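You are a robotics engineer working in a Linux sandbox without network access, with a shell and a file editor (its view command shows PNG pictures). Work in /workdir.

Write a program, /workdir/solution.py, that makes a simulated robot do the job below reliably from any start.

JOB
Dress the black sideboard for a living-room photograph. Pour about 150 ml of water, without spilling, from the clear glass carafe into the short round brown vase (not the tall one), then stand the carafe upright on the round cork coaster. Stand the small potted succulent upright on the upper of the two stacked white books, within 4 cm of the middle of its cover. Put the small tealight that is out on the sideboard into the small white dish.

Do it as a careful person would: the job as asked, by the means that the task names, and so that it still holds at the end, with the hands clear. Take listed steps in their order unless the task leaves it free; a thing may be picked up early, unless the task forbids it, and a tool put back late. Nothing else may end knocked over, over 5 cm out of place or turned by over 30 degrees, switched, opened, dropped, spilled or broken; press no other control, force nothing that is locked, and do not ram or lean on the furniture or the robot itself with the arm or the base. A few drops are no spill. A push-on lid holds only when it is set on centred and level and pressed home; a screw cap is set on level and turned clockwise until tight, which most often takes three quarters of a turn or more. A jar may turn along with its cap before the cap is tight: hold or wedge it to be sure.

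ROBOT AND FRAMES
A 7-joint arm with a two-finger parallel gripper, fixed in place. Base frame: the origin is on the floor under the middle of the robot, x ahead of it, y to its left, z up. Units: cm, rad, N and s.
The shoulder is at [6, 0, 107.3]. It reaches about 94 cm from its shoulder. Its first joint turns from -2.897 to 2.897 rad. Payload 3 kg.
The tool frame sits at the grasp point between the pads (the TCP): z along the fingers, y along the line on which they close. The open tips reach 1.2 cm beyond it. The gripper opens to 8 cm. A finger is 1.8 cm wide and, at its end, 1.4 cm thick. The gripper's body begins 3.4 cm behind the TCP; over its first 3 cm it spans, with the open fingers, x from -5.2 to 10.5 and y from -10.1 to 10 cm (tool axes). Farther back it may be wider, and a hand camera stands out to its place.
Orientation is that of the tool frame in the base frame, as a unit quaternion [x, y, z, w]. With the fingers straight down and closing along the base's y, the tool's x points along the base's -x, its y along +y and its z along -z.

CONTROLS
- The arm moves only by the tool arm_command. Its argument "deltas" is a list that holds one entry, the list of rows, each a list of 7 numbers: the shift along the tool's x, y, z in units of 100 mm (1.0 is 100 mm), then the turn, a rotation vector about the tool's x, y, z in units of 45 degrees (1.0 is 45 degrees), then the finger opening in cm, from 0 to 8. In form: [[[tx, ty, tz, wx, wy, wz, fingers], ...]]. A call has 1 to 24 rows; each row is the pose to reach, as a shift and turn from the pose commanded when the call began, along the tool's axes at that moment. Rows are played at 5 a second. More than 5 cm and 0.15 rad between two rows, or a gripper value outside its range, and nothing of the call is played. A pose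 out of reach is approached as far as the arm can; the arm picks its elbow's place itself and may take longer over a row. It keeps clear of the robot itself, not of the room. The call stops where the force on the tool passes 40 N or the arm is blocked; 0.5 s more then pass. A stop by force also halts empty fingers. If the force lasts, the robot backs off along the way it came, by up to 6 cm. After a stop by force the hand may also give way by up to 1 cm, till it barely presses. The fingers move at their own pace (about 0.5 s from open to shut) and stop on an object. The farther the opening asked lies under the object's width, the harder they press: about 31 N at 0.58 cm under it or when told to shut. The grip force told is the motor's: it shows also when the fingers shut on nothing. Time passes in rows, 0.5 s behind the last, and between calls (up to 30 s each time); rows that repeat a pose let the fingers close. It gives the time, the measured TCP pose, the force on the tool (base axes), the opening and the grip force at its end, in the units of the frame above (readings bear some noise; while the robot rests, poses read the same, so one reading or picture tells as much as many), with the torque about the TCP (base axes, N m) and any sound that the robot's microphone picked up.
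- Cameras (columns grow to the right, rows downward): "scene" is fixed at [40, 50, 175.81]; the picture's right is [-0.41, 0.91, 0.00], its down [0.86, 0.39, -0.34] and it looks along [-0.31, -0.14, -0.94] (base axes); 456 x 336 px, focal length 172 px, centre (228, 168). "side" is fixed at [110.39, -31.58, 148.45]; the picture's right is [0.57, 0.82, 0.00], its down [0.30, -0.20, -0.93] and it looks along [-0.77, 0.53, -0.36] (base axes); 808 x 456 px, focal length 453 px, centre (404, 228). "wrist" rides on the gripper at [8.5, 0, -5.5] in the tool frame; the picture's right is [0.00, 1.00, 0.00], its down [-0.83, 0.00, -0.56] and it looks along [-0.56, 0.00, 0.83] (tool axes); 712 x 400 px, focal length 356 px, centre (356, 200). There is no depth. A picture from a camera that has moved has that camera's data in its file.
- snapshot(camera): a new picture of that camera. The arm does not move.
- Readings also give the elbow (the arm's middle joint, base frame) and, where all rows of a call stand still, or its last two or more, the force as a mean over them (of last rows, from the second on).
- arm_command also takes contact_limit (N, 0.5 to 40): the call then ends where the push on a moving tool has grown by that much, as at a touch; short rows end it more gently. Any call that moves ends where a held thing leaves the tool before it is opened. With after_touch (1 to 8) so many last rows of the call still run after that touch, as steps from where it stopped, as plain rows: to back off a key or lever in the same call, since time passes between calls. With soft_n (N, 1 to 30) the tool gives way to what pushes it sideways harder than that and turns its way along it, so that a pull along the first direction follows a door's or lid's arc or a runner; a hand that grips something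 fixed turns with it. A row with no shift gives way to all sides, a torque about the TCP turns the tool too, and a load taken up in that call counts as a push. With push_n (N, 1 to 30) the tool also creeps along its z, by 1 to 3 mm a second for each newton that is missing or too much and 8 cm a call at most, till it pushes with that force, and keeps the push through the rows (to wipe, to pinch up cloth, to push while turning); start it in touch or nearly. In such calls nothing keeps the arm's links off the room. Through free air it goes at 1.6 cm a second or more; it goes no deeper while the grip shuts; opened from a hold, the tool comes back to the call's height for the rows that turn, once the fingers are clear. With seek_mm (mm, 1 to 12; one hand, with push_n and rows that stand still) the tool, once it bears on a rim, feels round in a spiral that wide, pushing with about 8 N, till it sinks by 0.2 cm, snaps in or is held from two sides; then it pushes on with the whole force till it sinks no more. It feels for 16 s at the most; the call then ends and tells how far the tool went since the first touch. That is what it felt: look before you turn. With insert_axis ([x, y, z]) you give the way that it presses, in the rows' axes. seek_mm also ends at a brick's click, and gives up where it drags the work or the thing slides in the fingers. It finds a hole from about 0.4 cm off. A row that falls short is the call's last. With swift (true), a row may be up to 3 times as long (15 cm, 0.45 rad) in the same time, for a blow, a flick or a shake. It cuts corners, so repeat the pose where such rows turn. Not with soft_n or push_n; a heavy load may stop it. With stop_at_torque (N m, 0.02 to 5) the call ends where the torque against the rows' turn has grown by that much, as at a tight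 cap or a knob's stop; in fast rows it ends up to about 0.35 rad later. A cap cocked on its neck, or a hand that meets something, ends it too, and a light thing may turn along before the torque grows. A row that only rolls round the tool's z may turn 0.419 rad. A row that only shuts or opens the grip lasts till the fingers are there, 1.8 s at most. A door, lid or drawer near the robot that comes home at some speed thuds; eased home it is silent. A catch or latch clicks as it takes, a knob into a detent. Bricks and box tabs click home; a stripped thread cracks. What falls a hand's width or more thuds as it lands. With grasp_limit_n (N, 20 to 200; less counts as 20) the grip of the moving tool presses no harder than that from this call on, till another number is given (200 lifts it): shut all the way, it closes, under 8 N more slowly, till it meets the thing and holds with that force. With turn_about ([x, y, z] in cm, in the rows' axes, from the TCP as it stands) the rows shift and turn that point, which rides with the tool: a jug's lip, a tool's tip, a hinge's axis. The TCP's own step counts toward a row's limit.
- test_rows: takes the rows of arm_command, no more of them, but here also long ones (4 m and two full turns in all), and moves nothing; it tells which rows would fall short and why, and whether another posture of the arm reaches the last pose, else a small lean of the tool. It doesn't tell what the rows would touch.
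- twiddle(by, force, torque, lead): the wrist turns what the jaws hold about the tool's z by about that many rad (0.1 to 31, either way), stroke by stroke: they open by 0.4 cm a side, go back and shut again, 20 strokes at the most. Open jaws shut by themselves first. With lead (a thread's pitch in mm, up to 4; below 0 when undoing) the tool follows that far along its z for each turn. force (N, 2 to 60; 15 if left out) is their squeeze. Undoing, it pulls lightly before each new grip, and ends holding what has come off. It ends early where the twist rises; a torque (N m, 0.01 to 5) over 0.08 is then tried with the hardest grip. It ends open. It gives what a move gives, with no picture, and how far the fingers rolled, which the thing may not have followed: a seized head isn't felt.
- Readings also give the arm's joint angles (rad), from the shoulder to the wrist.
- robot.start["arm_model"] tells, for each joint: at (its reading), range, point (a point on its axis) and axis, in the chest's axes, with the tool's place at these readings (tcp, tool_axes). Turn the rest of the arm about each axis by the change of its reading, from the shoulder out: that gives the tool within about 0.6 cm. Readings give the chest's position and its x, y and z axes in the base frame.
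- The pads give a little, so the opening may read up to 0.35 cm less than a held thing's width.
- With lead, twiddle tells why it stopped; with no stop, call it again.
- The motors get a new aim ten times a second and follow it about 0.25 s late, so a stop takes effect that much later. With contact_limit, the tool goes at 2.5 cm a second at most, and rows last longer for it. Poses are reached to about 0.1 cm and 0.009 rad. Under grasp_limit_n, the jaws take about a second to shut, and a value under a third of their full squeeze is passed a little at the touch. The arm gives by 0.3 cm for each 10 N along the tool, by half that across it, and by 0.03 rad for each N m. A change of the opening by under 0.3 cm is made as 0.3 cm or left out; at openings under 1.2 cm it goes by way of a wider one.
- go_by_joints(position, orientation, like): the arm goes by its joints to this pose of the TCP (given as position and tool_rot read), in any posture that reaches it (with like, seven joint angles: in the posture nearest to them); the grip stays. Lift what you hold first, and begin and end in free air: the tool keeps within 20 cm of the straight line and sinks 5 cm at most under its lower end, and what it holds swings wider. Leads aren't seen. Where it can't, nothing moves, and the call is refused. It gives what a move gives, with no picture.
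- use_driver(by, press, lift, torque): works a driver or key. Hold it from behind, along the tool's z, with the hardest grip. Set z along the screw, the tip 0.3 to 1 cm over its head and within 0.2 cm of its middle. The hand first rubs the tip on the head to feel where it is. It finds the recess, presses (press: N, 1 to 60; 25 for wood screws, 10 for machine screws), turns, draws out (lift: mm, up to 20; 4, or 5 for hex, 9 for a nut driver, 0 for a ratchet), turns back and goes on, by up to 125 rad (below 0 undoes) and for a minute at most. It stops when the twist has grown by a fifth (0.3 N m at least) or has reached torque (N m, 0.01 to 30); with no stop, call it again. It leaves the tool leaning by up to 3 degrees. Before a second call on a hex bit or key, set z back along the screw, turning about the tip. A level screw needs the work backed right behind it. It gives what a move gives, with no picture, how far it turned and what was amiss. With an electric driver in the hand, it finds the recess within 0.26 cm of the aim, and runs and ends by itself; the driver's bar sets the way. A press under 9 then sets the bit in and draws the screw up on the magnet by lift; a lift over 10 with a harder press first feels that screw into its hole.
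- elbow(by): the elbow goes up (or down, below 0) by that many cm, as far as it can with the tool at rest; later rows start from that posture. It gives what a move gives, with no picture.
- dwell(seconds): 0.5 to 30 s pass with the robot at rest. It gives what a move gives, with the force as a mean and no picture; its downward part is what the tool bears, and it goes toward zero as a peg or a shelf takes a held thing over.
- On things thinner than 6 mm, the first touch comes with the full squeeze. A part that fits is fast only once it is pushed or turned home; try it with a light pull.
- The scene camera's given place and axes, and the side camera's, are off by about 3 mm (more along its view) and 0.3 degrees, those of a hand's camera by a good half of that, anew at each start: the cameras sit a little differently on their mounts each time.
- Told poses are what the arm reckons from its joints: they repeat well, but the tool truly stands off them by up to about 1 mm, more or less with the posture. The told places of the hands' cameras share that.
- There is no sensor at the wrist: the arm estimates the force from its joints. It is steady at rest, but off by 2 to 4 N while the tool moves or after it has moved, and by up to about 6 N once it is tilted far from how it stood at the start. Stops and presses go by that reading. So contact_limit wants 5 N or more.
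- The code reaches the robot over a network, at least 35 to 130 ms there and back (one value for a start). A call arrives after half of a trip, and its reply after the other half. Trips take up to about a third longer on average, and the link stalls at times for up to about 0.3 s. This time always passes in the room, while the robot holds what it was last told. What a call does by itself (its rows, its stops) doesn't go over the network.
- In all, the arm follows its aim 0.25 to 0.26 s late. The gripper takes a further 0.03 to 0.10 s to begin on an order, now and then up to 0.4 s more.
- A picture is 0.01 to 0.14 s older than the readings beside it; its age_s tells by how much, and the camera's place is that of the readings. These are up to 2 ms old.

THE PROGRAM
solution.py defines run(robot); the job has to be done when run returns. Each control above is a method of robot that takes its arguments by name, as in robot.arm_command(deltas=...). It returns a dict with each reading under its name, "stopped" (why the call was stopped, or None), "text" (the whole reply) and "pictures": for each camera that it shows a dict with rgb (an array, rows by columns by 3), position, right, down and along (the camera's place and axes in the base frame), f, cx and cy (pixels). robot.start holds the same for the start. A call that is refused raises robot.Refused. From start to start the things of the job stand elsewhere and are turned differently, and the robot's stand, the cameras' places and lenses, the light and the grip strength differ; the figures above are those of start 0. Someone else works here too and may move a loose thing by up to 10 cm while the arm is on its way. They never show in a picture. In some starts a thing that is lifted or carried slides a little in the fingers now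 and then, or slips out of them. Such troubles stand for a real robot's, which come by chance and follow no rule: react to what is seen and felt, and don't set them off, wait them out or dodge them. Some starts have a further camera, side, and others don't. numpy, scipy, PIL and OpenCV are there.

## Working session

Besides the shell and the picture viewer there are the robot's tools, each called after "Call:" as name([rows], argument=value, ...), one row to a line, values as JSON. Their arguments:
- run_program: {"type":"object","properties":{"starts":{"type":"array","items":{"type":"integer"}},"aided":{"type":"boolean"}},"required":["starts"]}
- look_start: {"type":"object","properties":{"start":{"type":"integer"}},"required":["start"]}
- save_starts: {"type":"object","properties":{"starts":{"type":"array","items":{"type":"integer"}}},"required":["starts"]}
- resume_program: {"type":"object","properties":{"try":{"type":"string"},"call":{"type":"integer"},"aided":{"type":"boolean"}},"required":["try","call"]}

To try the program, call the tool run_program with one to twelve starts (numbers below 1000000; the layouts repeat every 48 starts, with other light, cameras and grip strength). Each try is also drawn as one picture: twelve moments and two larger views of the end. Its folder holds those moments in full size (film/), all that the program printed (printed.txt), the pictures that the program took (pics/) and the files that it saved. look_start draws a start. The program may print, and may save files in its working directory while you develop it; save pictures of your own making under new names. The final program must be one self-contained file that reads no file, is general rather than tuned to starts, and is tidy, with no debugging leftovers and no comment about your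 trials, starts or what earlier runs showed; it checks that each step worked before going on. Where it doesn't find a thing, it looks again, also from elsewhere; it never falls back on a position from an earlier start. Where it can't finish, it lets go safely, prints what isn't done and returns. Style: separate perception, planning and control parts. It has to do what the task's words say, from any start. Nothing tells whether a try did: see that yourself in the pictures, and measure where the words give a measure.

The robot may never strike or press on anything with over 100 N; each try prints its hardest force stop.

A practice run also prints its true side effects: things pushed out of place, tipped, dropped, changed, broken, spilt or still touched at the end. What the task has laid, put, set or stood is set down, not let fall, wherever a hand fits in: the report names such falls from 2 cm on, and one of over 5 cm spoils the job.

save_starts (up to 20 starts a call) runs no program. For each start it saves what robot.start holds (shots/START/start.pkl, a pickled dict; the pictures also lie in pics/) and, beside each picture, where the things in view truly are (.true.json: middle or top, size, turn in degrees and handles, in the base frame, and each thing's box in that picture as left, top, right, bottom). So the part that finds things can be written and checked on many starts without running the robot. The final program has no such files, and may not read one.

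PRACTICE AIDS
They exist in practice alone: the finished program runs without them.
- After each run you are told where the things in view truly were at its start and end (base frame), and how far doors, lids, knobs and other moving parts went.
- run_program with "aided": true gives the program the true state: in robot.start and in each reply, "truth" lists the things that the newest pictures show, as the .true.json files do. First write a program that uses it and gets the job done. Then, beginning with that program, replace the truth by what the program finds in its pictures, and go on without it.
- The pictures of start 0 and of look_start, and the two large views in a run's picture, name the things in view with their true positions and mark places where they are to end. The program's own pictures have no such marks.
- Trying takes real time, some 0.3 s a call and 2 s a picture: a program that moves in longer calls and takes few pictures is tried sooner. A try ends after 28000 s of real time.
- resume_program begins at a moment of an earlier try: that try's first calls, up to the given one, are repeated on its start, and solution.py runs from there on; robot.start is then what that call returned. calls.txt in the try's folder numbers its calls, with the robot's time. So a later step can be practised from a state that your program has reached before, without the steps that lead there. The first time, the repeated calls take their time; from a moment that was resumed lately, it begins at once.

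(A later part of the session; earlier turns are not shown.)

Call:
run_program(starts=[229,233,234,235,236,237,238,239,240,241,242,243])

```text
start 229: the program ran to its end; ended at 379 s after 309 calls; force stops 0; side effects: none; picture: runs/042_start229/film.png
truly, at the start (base frame, cm): carafe middle [50.0, 12.3, 110.8], turned 0.0 degrees; round vase middle [45.1, 62.5, 106.7], turned -178.0 degrees; coaster middle [70.2, 3.1, 98.5], turned -129.0 degrees; succulent middle [53.4, -11.3, 103.4], turned -113.0 degrees; travel guide middle [54.9, 37.3, 102.7], turned -86.0 degrees; tealight middle [46.4, 2.3, 99.0], turned 145.0 degrees; trinket dish middle [74.2, -13.5, 99.4], turned 28.0 degrees
truly, at the end (base frame, cm): carafe middle [70.8, 3.5, 111.4], turned -49.0 degrees; round vase middle [45.1, 62.5, 106.7], turned -178.0 degrees; coaster middle [70.2, 3.1, 98.5], turned -129.0 degrees; succulent middle [54.9, 37.5, 109.4], turned -61.0 degrees; travel guide middle [54.9, 37.3, 102.7], turned -86.0 degrees; tealight middle [74.0, -13.4, 99.8], turned -151.0 degrees; trinket dish middle [74.2, -13.5, 99.4], turned 28.0 degrees
truly, parts that move: travel guide cover turns from 0 (shut) to 178 (open) degrees: -0 at the start, -0 to -0 on the way, -0 at the end; gardening book cover turns from 0 (shut) to 178 (open) degrees: -0 at the start, -0 to -0 on the way, -0 at the end; radio volume knob turns from 0 (shut) to 270 (open) degrees: 0 at the start, 0 to 0 on the way, 0 at the end; radio tuning knob turns from 0 (shut) to 270 (open) degrees: 0 at the start, 0 to 0 on the way, 0 at the end; top drawer slides from 0 (shut) to 300 (open) mm: 0 at the start, 0 to 0 on the way, 0 at the end
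Setback: the tealight is not where it was.
Done, with about 150 ml poured.

start 233: the program ran to its end; ended at 323 s after 290 calls; force stops 0; side effects: none; picture: runs/042_start233/film.png
truly, at the start (base frame, cm): carafe middle [53.3, 29.4, 110.8], turned -25.0 degrees; round vase middle [24.3, 77.5, 106.7], turned 134.0 degrees; coaster middle [68.2, 40.5, 98.5], turned 170.0 degrees; succulent middle [64.1, 19.0, 103.4], turned 0.0 degrees; travel guide middle [34.3, 50.4, 102.7], turned -41.0 degrees; tealight middle [77.9, -12.2, 99.0], turned -178.0 degrees; trinket dish middle [79.7, 23.7, 99.4], turned 120.0 degrees; travel guide cover middle [34.5, 50.6, 104.0], turned to -0.0 degrees (shut 0.0, open 178.0)
truly, at the end (base frame, cm): carafe middle [68.5, 40.6, 111.4], turned 4.0 degrees; round vase middle [24.3, 77.5, 106.7], turned 133.0 degrees; coaster middle [68.2, 40.5, 98.5], turned 170.0 degrees; succulent middle [34.2, 50.4, 109.4], turned 57.0 degrees; travel guide middle [34.3, 50.4, 102.7], turned -41.0 degrees; tealight middle [79.3, 23.5, 99.8], turned 178.0 degrees; trinket dish middle [79.7, 23.7, 99.4], turned 120.0 degrees
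truly, parts that move: travel guide cover turns from 0 (shut) to 178 (open) degrees: -0 at the start, -0 to -0 on the way, -0 at the end; radio volume knob turns from 0 (shut) to 270 (open) degrees: 0 at the start, 0 to 0 on the way, 0 at the end; radio tuning knob turns from 0 (shut) to 270 (open) degrees: 0 at the start, 0 to 0 on the way, 0 at the end; gardening book cover turns from 0 (shut) to 178 (open) degrees: -0 at the start, -0 to -0 on the way, -0 at the end; top drawer slides from 0 (shut) to 300 (open) mm: 0 at the start, 0 to 0 on the way, 0 at the end
Done, with about 149 ml poured.

start 234: the program ran to its end; ended at 333 s after 306 calls; force stops 0; side effects: none; picture: runs/042_start234/film.png
truly, at the start (base frame, cm): carafe middle [47.0, 21.4, 110.8], turned -142.0 degrees; round vase middle [19.4, 76.7, 106.7], turned -51.0 degrees; coaster middle [51.3, 37.8, 98.5], turned 45.0 degrees; succulent middle [53.9, 9.3, 103.4], turned -153.0 degrees; travel guide middle [24.4, 46.1, 102.7], turned -41.0 degrees; tealight middle [63.5, -5.4, 99.0], turned 139.0 degrees; trinket dish middle [68.2, 27.4, 99.4], turned 93.0 degrees
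truly, at the end (base frame, cm): carafe middle [51.4, 37.7, 111.4], turned -129.0 degrees; round vase middle [19.4, 76.7, 106.7], turned -51.0 degrees; coaster middle [51.3, 37.8, 98.5], turned 45.0 degrees; succulent middle [24.3, 46.2, 109.4], turned -110.0 degrees; travel guide middle [24.4, 46.1, 102.7], turned -41.0 degrees; tealight middle [68.4, 27.5, 99.8], turned 108.0 degrees; trinket dish middle [68.2, 27.4, 99.4], turned 93.0 degrees
truly, parts that move: travel guide cover turns from 0 (shut) to 178 (open) degrees: -0 at the start, -0 to -0 on the way, -0 at the end; gardening book cover turns from 0 (shut) to 178 (open) degrees: -0 at the start, -0 to -0 on the way, -0 at the end; radio volume knob turns from 0 (shut) to 270 (open) degrees: 0 at the start, 0 to 0 on the way, 0 at the end; top drawer slides from 0 (shut) to 300 (open) mm: 0 at the start, 0 to 0 on the way, 0 at the end; radio tuning knob turns from 0 (shut) to 270 (open) degrees: 0 at the start, 0 to 0 on the way, 0 at the end
Done, with about 148 ml poured.

start 235: the program ran to its end; ended at 364 s after 323 calls; force stops 0; side effects: none; picture: runs/042_start235/film.png
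truly, at the start (base frame, cm): carafe middle [42.8, 26.7, 110.8], turned -179.0 degrees; round vase middle [6.2, 64.6, 106.7], turned 151.0 degrees; coaster middle [54.8, 48.2, 98.5], turned -135.0 degrees; succulent middle [52.5, 14.0, 103.4], turned -33.0 degrees; travel guide middle [26.3, 51.2, 102.7], turned -41.0 degrees; tealight middle [78.9, -11.9, 99.0], turned 101.0 degrees; trinket dish middle [71.5, 26.7, 99.4], turned -87.0 degrees; travel guide cover middle [26.6, 51.5, 104.0], turned to -0.0 degrees (shut 0.0, open 178.0); gardening book cover middle [26.6, 51.5, 101.0], turned to -0.0 degrees (shut 0.0, open 178.0); gardening book middle [26.3, 51.2, 99.7], turned -45.0 degrees
truly, at the end (base frame, cm): carafe middle [55.1, 48.1, 111.4], turned 153.0 degrees; round vase middle [6.2, 64.6, 106.7], turned 151.0 degrees; coaster middle [54.8, 48.1, 98.5], turned -135.0 degrees; succulent middle [26.7, 51.5, 109.4], turned 51.0 degrees; travel guide middle [26.3, 51.2, 102.7], turned -41.0 degrees; tealight middle [71.6, 26.2, 99.8], turned 87.0 degrees; trinket dish middle [71.5, 26.5, 99.4], turned -87.0 degrees
truly, parts that move: travel guide cover turns from 0 (shut) to 178 (open) degrees: -0 at the start, -0 to -0 on the way, -0 at the end; gardening book cover turns from 0 (shut) to 178 (open) degrees: -0 at the start, -0 to -0 on the way, -0 at the end; radio volume knob turns from 0 (shut) to 270 (open) degrees: 0 at the start, 0 to 0 on the way, 0 at the end; top drawer slides from 0 (shut) to 300 (open) mm: 0 at the start, 0 to 0 on the way, 0 at the end; radio tuning knob turns from 0 (shut) to 270 (open) degrees: 0 at the start, 0 to 0 on the way, 0 at the end
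Setback: the succulent is not where it was.
Setback: the succulent slipped out of the fingers.
Setback: the succulent moved.
Done, with about 165 ml poured.

start 236: the program ran to its end; ended at 433 s after 385 calls; force stops 0; side effects: none; picture: runs/042_start236/film.png
truly, at the start (base frame, cm): carafe middle [31.4, 40.3, 110.8], turned -74.0 degrees; round vase middle [0.8, 83.2, 106.7], turned -60.0 degrees; coaster middle [42.0, 57.1, 98.5], turned -54.0 degrees; succulent middle [48.8, 28.0, 103.4], turned -167.0 degrees; travel guide middle [13.3, 62.8, 102.7], turned -41.0 degrees; tealight middle [55.0, 13.3, 99.0], turned 132.0 degrees; trinket dish middle [52.7, 46.0, 99.4], turned -51.0 degrees
truly, at the end (base frame, cm): carafe middle [42.0, 57.1, 111.4], turned -72.0 degrees; round vase middle [0.8, 83.2, 106.7], turned -60.0 degrees; coaster middle [42.0, 57.1, 98.5], turned -54.0 degrees; succulent middle [13.3, 63.1, 109.4], turned -86.0 degrees; travel guide middle [13.3, 62.8, 102.7], turned -41.0 degrees; tealight middle [52.5, 46.0, 99.8], turned 132.0 degrees; trinket dish middle [52.7, 46.0, 99.4], turned -51.0 degrees
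truly, parts that move: radio volume knob turns from 0 (shut) to 270 (open) degrees: 0 at the start, 0 to 0 on the way, 0 at the end; radio tuning knob turns from 0 (shut) to 270 (open) degrees: 0 at the start, 0 to 0 on the way, 0 at the end; travel guide cover turns from 0 (shut) to 178 (open) degrees: -0 at the start, -0 to -0 on the way, -0 at the end; gardening book cover turns from 0 (shut) to 178 (open) degrees: -0 at the start, -0 to -0 on the way, -0 at the end; top drawer slides from 0 (shut) to 300 (open) mm: 0 at the start, 0 to 0 on the way, 0 at the end
Done, with about 158 ml poured.

start 237: the program ran to its end; ended at 406 s after 331 calls; force stops 0; side effects: none; picture: runs/042_start237/film.png
truly, at the start (base frame, cm): carafe middle [52.5, 29.7, 110.8], turned 175.0 degrees; round vase middle [20.6, 72.1, 106.7], turned -156.0 degrees; coaster middle [66.7, 44.3, 98.5], turned 29.0 degrees; succulent middle [71.2, -2.9, 103.4], turned 136.0 degrees; travel guide middle [33.6, 51.0, 102.7], turned -41.0 degrees; tealight middle [73.0, 8.9, 99.0], turned 111.0 degrees; trinket dish middle [77.1, 29.8, 99.4], turned -68.0 degrees
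truly, at the end (base frame, cm): carafe middle [66.5, 44.8, 111.4], turned -156.0 degrees; round vase middle [20.6, 72.1, 106.7], turned -156.0 degrees; coaster middle [66.7, 44.2, 98.5], turned 29.0 degrees; succulent middle [33.7, 50.8, 109.4], turned -160.0 degrees; travel guide middle [33.6, 51.0, 102.7], turned -41.0 degrees; tealight middle [76.4, 29.2, 99.8], turned -172.0 degrees; trinket dish middle [77.1, 29.8, 99.4], turned -68.0 degrees
truly, parts that move: travel guide cover turns from 0 (shut) to 178 (open) degrees: -0 at the start, -0 to -0 on the way, -0 at the end; gardening book cover turns from 0 (shut) to 178 (open) degrees: -0 at the start, -0 to -0 on the way, -0 at the end; top drawer slides from 0 (shut) to 300 (open) mm: 0 at the start, 0 to 0 on the way, 0 at the end; radio volume knob turns from 0 (shut) to 270 (open) degrees: 0 at the start, 0 to 0 on the way, 0 at the end; radio tuning knob turns from 0 (shut) to 270 (open) degrees: 0 at the start, 0 to 0 on the way, 0 at the end
Setback: the tealight is not where it was.
Setback: the tealight moved.
Done, with about 166 ml poured.

start 238: the program ran to its end; ended at 327 s after 300 calls; force stops 0; side effects: none; picture: runs/042_start238/film.png
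truly, at the start (base frame, cm): carafe middle [35.8, 34.8, 110.8], turned -163.0 degrees; round vase middle [5.7, 86.3, 106.7], turned 45.0 degrees; coaster middle [50.9, 58.0, 98.5], turned 45.0 degrees; succulent middle [45.4, 20.6, 103.4], turned 55.0 degrees; travel guide middle [24.0, 66.3, 102.7], turned -41.0 degrees; tealight middle [61.2, 24.6, 99.0], turned -99.0 degrees; trinket dish middle [61.2, 46.4, 99.4], turned 18.0 degrees
truly, at the end (base frame, cm): carafe middle [51.6, 58.2, 111.4], turned -141.0 degrees; round vase middle [5.7, 86.3, 106.7], turned 45.0 degrees; coaster middle [50.9, 58.0, 98.5], turned 45.0 degrees; succulent middle [24.0, 66.5, 109.4], turned 57.0 degrees; travel guide middle [24.0, 66.4, 102.7], turned -41.0 degrees; tealight middle [61.0, 46.0, 99.8], turned -83.0 degrees; trinket dish middle [61.2, 46.4, 99.4], turned 18.0 degrees
truly, parts that move: radio volume knob turns from 0 (shut) to 270 (open) degrees: 0 at the start, 0 to 0 on the way, 0 at the end; radio tuning knob turns from 0 (shut) to 270 (open) degrees: 0 at the start, 0 to 0 on the way, 0 at the end; travel guide cover turns from 0 (shut) to 178 (open) degrees: -0 at the start, -0 to -0 on the way, -0 at the end; gardening book cover turns from 0 (shut) to 178 (open) degrees: -0 at the start, -0 to -0 on the way, -0 at the end; top drawer slides from 0 (shut) to 300 (open) mm: 0 at the start, 0 to 0 on the way, 0 at the end
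Done, with about 149 ml poured.

start 239: the program ran to its end; ended at 390 s after 375 calls; force stops 0; side effects: none; picture: runs/042_start239/film.png
truly, at the start (base frame, cm): carafe middle [33.0, 34.4, 110.8], turned 21.0 degrees; round vase middle [-2.1, 77.6, 106.7], turned -28.0 degrees; coaster middle [43.2, 53.0, 98.5], turned 45.0 degrees; succulent middle [42.0, 19.5, 103.4], turned 180.0 degrees; travel guide middle [16.2, 61.3, 102.7], turned -41.0 degrees; tealight middle [48.9, 30.8, 99.0], turned 76.0 degrees; trinket dish middle [56.3, 43.5, 99.4], turned -10.0 degrees
truly, at the end (base frame, cm): carafe middle [43.4, 53.4, 111.4], turned -18.0 degrees; round vase middle [-2.1, 77.6, 106.7], turned -28.0 degrees; coaster middle [43.2, 52.9, 98.5], turned 45.0 degrees; succulent middle [16.1, 61.5, 109.4], turned -128.0 degrees; travel guide middle [16.2, 61.3, 102.7], turned -41.0 degrees; tealight middle [56.3, 43.6, 99.8], turned 96.0 degrees; trinket dish middle [56.3, 43.5, 99.4], turned -10.0 degrees
truly, parts that move: travel guide cover turns from 0 (shut) to 178 (open) degrees: -0 at the start, -0 to -0 on the way, -0 at the end; gardening book cover turns from 0 (shut) to 178 (open) degrees: -0 at the start, -0 to -0 on the way, -0 at the end; top drawer slides from 0 (shut) to 300 (open) mm: 0 at the start, 0 to 0 on the way, 0 at the end; radio volume knob turns from 0 (shut) to 270 (open) degrees: 0 at the start, 0 to 0 on the way, 0 at the end; radio tuning knob turns from 0 (shut) to 270 (open) degrees: 0 at the start, 0 to 0 on the way, 0 at the end
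Done, with about 157 ml poured.

start 240: the program ran to its end; ended at 346 s after 328 calls; force stops 0; side effects: none; picture: runs/042_start240/film.png
truly, at the start (base frame, cm): carafe middle [38.4, 40.1, 110.8], turned -100.0 degrees; round vase middle [13.9, 85.9, 106.7], turned -103.0 degrees; coaster middle [54.5, 47.4, 98.5], turned 114.0 degrees; succulent middle [46.5, 22.5, 103.4], turned 59.0 degrees; travel guide middle [17.9, 53.2, 102.7], turned -41.0 degrees; tealight middle [66.3, -1.5, 99.0], turned 45.0 degrees; trinket dish middle [62.6, 34.0, 99.4], turned -136.0 degrees
truly, at the end (base frame, cm): carafe middle [54.6, 47.2, 111.4], turned -84.0 degrees; round vase middle [13.9, 85.9, 106.7], turned -103.0 degrees; coaster middle [54.5, 47.4, 98.5], turned 114.0 degrees; succulent middle [18.0, 53.3, 109.4], turned 47.0 degrees; travel guide middle [17.9, 53.2, 102.7], turned -41.0 degrees; tealight middle [62.4, 33.9, 99.8], turned 77.0 degrees; trinket dish middle [62.6, 34.0, 99.4], turned -136.0 degrees
truly, parts that move: travel guide cover turns from 0 (shut) to 178 (open) degrees: -0 at the start, -0 to -0 on the way, -0 at the end; gardening book cover turns from 0 (shut) to 178 (open) degrees: -0 at the start, -0 to -0 on the way, -0 at the end; top drawer slides from 0 (shut) to 300 (open) mm: 0 at the start, 0 to 0 on the way, 0 at the end; radio volume knob turns from 0 (shut) to 270 (open) degrees: 0 at the start, 0 to 0 on the way, 0 at the end; radio tuning knob turns from 0 (shut) to 270 (open) degrees: 0 at the start, 0 to 0 on the way, 0 at the end
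Setback: there is no free way to the carafe.
Done, with about 151 ml poured.

start 241: the program ran to its end; ended at 357 s after 328 calls; force stops 0; side effects: none; picture: runs/042_start241/film.png
truly, at the start (base frame, cm): carafe middle [41.2, 6.1, 110.8], turned -78.0 degrees; round vase middle [38.9, 56.8, 106.7], turned 0.0 degrees; coaster middle [63.0, 9.7, 98.5], turned 0.0 degrees; succulent middle [42.5, -13.0, 103.4], turned 93.0 degrees; travel guide middle [49.9, 34.7, 102.7], turned -86.0 degrees; tealight middle [40.0, -37.6, 99.0], turned 114.0 degrees; trinket dish middle [63.6, -4.4, 99.4], turned 31.0 degrees
truly, at the end (base frame, cm): carafe middle [63.1, 9.9, 111.4], turned -106.0 degrees; round vase middle [38.9, 56.8, 106.7], turned 0.0 degrees; coaster middle [63.0, 9.7, 98.5], turned 0.0 degrees; succulent middle [50.2, 35.0, 109.4], turned 103.0 degrees; travel guide middle [49.9, 34.7, 102.7], turned -86.0 degrees; tealight middle [63.4, -4.4, 99.8], turned 157.0 degrees; trinket dish middle [63.6, -4.4, 99.4], turned 31.0 degrees
truly, parts that move: travel guide cover turns from 0 (shut) to 178 (open) degrees: -0 at the start, -0 to -0 on the way, -0 at the end; radio volume knob turns from 0 (shut) to 270 (open) degrees: 0 at the start, 0 to 0 on the way, 0 at the end; radio tuning knob turns from 0 (shut) to 270 (open) degrees: 0 at the start, 0 to 0 on the way, 0 at the end; gardening book cover turns from 0 (shut) to 178 (open) degrees: -0 at the start, -0 to -0 on the way, -0 at the end; top drawer slides from 0 (shut) to 300 (open) mm: 0 at the start, 0 to 0 on the way, 0 at the end
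Setback: the succulent slipped out of the fingers.
Done, with about 158 ml poured.

start 242: the program ran to its end; ended at 430 s after 372 calls; force stops 0; side effects: none; picture: runs/042_start242/film.png
truly, at the start (base frame, cm): carafe middle [37.5, 35.1, 110.8], turned 166.0 degrees; round vase middle [14.9, 82.5, 106.7], turned 147.0 degrees; coaster middle [53.8, 53.5, 98.5], turned -96.0 degrees; succulent middle [52.7, 26.2, 103.4], turned -164.0 degrees; travel guide middle [29.4, 64.7, 102.7], turned -41.0 degrees; tealight middle [79.3, 15.3, 99.0], turned -162.0 degrees; trinket dish middle [65.5, 45.0, 99.4], turned -140.0 degrees
truly, at the end (base frame, cm): carafe middle [54.0, 53.9, 111.4], turned 170.0 degrees; round vase middle [14.9, 82.5, 106.7], turned 147.0 degrees; coaster middle [53.8, 53.5, 98.5], turned -96.0 degrees; succulent middle [29.7, 64.9, 109.4], turned -123.0 degrees; travel guide middle [29.4, 64.7, 102.7], turned -41.0 degrees; tealight middle [65.3, 44.3, 99.8], turned -120.0 degrees; trinket dish middle [65.5, 45.0, 99.4], turned -140.0 degrees
truly, parts that move: radio volume knob turns from 0 (shut) to 270 (open) degrees: 0 at the start, 0 to 0 on the way, 0 at the end; radio tuning knob turns from 0 (shut) to 270 (open) degrees: 0 at the start, 0 to 0 on the way, 0 at the end; travel guide cover turns from 0 (shut) to 178 (open) degrees: -0 at the start, -0 to -0 on the way, -0 at the end; gardening book cover turns from 0 (shut) to 178 (open) degrees: -0 at the start, -0 to -0 on the way, -0 at the end; top drawer slides from 0 (shut) to 300 (open) mm: 0 at the start, 0 to 0 on the way, 0 at the end
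Setback: the carafe slid in the fingers.
Done, with about 147 ml poured.

start 243: the program ran to its end; ended at 395 s after 352 calls; force stops 0; side effects: none; picture: runs/042_start243/film.png
truly, at the start (base frame, cm): carafe middle [30.8, 46.4, 110.8], turned 55.0 degrees; round vase middle [3.1, 79.8, 106.7], turned -35.0 degrees; coaster middle [53.0, 53.1, 98.5], turned 2.0 degrees; succulent middle [41.9, 27.2, 103.4], turned -153.0 degrees; travel guide middle [19.9, 64.7, 102.7], turned -41.0 degrees; tealight middle [63.6, 4.4, 99.0], turned -121.0 degrees; trinket dish middle [67.3, 40.1, 99.4], turned -101.0 degrees
truly, at the end (base frame, cm): carafe middle [53.3, 53.2, 111.4], turned 63.0 degrees; round vase middle [3.1, 79.8, 106.7], turned -35.0 degrees; coaster middle [53.0, 53.1, 98.5], turned 2.0 degrees; succulent middle [20.0, 65.4, 109.4], turned -113.0 degrees; travel guide middle [19.9, 64.7, 102.7], turned -41.0 degrees; tealight middle [66.8, 40.2, 99.8], turned 166.0 degrees; trinket dish middle [67.3, 40.1, 99.4], turned -101.0 degrees
truly, parts that move: radio volume knob turns from 0 (shut) to 270 (open) degrees: 0 at the start, 0 to 0 on the way, 0 at the end; radio tuning knob turns from 0 (shut) to 270 (open) degrees: 0 at the start, 0 to 0 on the way, 0 at the end; travel guide cover turns from 0 (shut) to 178 (open) degrees: -0 at the start, -0 to -0 on the way, -0 at the end; gardening book cover turns from 0 (shut) to 178 (open) degrees: -0 at the start, -0 to -0 on the way, -0 at the end; top drawer slides from 0 (shut) to 300 (open) mm: 0 at the start, 0 to 0 on the way, 0 at the end
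Done, with about 152 ml poured.
```

```bash
cd /workdir; export OMP_NUM_THREADS=1 OPENBLAS_NUM_THREADS=1; python3 lv2.py t229:50.0,12.3,70.8,3.5 t233:53.3,29.4,68.5,40.6 t234:47.0,21.4,51.4,37.7 t235:42.8,26.7,55.1,48.1 t236:31.4,40.3,42.0,57.1 t237:52.5,29.7,66.5,44.8 t238:35.8,34.8,51.6,58.2 t239:33.0,34.4,43.4,53.4 t240:38.4,40.1,54.6,47.2 t241:41.2,6.1,63.1,9.9 t242:37.5,35.1,54.0,53.9 t243:30.8,46.4,53.3,53.2; python3 ph.py t229 t233 t234 t235 t236 t237 t238 t239 t240 t241 t242 t243
```

```text
042_start229 band 4.25 (4) -> 2.57 (8) drop 1.68 = 145 ml | top drop 1.01 = 88 ml
042_start233 band 4.15 (7) -> 2.52 (7) drop 1.62 = 140 ml | top drop 1.83 = 158 ml
042_start234 band 4.22 (3) -> 2.25 (6) drop 1.96 = 170 ml | top drop 1.83 = 159 ml
042_start235 band 4.22 (5) -> 2.44 (7) drop 1.78 = 154 ml | top drop 1.74 = 151 ml
042_start236 band 4.13 (6) -> 2.24 (10) drop 1.90 = 164 ml | top drop 1.43 = 124 ml
042_start237 band 4.65 (7) -> 2.74 (4) drop 1.91 = 165 ml | top drop 1.80 = 156 ml
042_start238 band 4.45 (4) -> 2.58 (2) drop 1.87 = 162 ml | top drop 1.37 = 119 ml
042_start239 band 3.42 (4) -> 1.52 (5) drop 1.90 = 165 ml | top drop 1.61 = 139 ml
042_start240 band 3.58 (5) -> 1.82 (4) drop 1.76 = 153 ml | top drop 1.57 = 136 ml
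042_start241 band 4.17 (3) -> 2.26 (6) drop 1.90 = 165 ml | top drop 1.37 = 118 ml
042_start242 band 3.88 (5) -> 2.20 (8) drop 1.67 = 145 ml | top drop 1.59 = 137 ml
042_start243 band 3.69 (7) -> 1.91 (7) drop 1.79 = 155 ml | top drop 1.61 = 139 ml
042_start229 78.4:3 79.5:3 80.7:3 81.4:3 82.1:3 82.5:3 83.1:3 83.8:3 84.4:3* 85.0:8* 85.9:7* 87.6:9* 89.1:6* slide [0.16 0.01 0.23 0.   0.01] [ 0.16 -0.01  0.23  0.01  0.01]
042_start233 78.3:3 79.3:3 80.5:3 81.5:3 82.6:3 82.7:3 83.4:3 84.2:3 84.6:3 85.4:3 86.1:7* 86.7:7* 87.9:8* 89.4:9* 90.5:2 slide [ 0.56 -0.11  0.23  0.03  0.09] [ 0.57 -0.13  0.24  0.03  0.08]
042_start234 79.2:3 80.3:3 81.1:3 81.4:3 82.2:3 82.9:3 83.4:3 83.5:3 84.7:6 85.3:6* 86.0:7* 87.1:9* 88.1:8* 90.3:3* slide [ 0.09 -0.01  0.27  0.    0.01] [ 0.13 -0.02  0.26  0.    0.02]
042_start235 79.7:3 81.0:3 81.7:3 82.5:3 83.2:3 83.6:3 84.2:3 85.3:3 85.3:3* 86.1:7* 87.2:9* 88.7:10* 89.6:8* 90.7:2 slide [-0.05 -0.1   0.23  0.02 -0.06] [-0.08 -0.11  0.23  0.03 -0.05]
042_start236 78.5:3 79.7:3 80.8:3 82.2:3 82.7:3 83.2:3 83.9:3 84.6:3 85.1:3 85.6:3 86.2:5* 87.0:7* 87.6:6* 89.9:10* 90.4:4* 91.5:2 slide [ 0.35 -0.13  0.14  0.03  0.09] [ 0.35 -0.13  0.15  0.03  0.08]
042_start237 79.1:3 80.2:3 80.9:5 82.3:3 82.7:3 83.4:3 84.0:3 84.6:3 85.1:3 85.8:6* 86.2:4* 87.4:8* 88.9:8* 89.8:7* 91.0:2 slide [ 0.11 -0.08  0.1   0.02  0.03] [ 0.49 -0.19  0.04  0.04  0.09]
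042_start238 78.8:3 79.6:3 80.3:3 81.1:3 81.9:3 82.3:3 82.7:3 83.5:3 84.2:5* 84.5:5* 85.4:8* 86.8:10* 88.7:10* slide [ 0.01  0.02  0.21 -0.01  0.01] [ 0.02 -0.01  0.21  0.   -0.  ]
042_start239 78.4:3 79.5:3 80.4:3 81.3:3 82.1:3 82.1:3 83.1:3 84.0:3 84.2:3 85.0:3 85.5:3 86.2:3 86.4:3 87.7:8* 87.7:3* 89.3:9* 90.4:7* 91.9:8* 92.9:2 slide [ 0.18  0.03  0.17 -0.   -0.  ] [ 0.11  0.05  0.17 -0.01 -0.02]
042_start240 78.2:3 79.3:3 80.8:3 80.8:3 82.1:3 82.5:3 83.0:3 83.6:3 84.0:3 85.1:3 85.6:3 86.0:3 86.6:5* 87.6:9* 88.8:8* 90.2:9* 92.0:2 slide [ 0.13 -0.03  0.16  0.01 -0.02] [ 0.11 -0.05  0.13  0.01 -0.03]
042_start241 78.9:3 80.2:3 81.9:3 82.9:3 84.1:3 84.7:3 85.7:3 86.0:3 86.6:3 87.1:3 87.8:3 88.8:8* 88.8:3* 89.6:8* 91.2:10* 92.5:9* 93.8:2 slide [-0.13 -0.23 -0.36  0.07 -0.  ] [-0.12 -0.23 -0.35  0.07  0.  ]
042_start242 78.9:3 79.5:3 80.6:3 81.0:3 81.6:3 82.8:3 82.8:3 83.9:3 84.0:3 84.6:3 85.4:6* 85.9:6* 86.5:7* 88.4:10* 90.0:9* slide [-0.06  0.03  0.23 -0.    0.01] [-0.06 -0.02  0.26  0.    0.01]
042_start243 78.1:3 79.8:3 80.7:3 81.3:3 81.4:3 82.4:3 82.8:3 83.8:3 83.9:3 85.0:3 85.0:3 86.1:6* 86.8:7* 87.8:7* 89.5:9* 91.2:3* slide [ 0.16 -0.02  0.18  0.01  0.  ] [ 0.19 -0.03  0.23  0.   -0.  ]
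```

View /workdir/runs/042_start235/film.png

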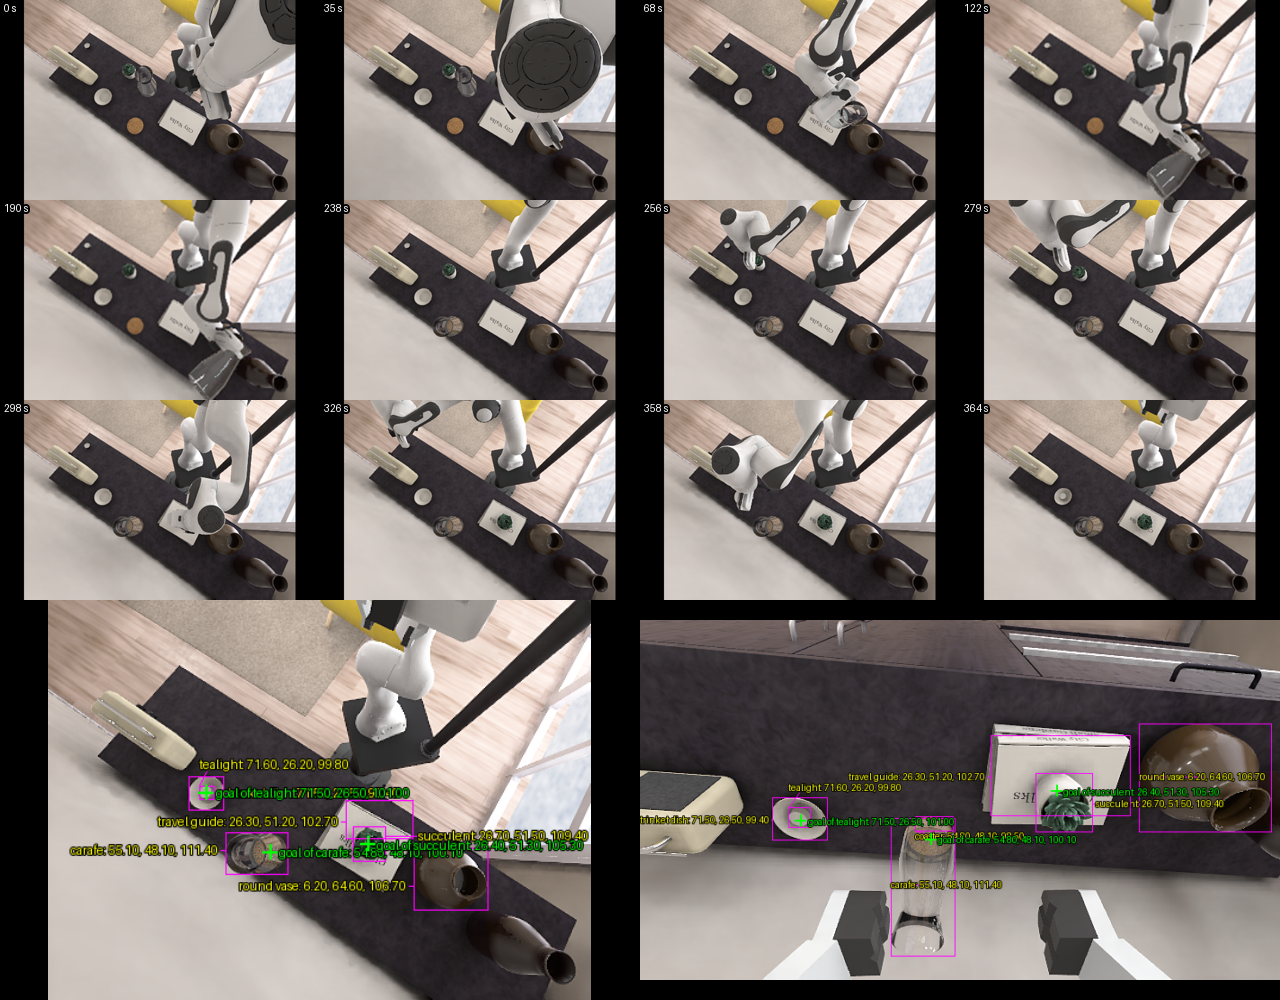

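```bash
cd /workdir && md5sum solution.py runs/042_start243/solution.py && grep -nE "open\(|pickle|truth|imwrite|print\(" solution.py
```

```text
6b5563009e08ac4aecf8c45e0d333f87  solution.py
6b5563009e08ac4aecf8c45e0d333f87  runs/042_start243/solution.py
1782:            print(f"Setback: {setback}.")
1831:    print("Not done: " + "; ".join(shortcomings) + "." if shortcomings
```

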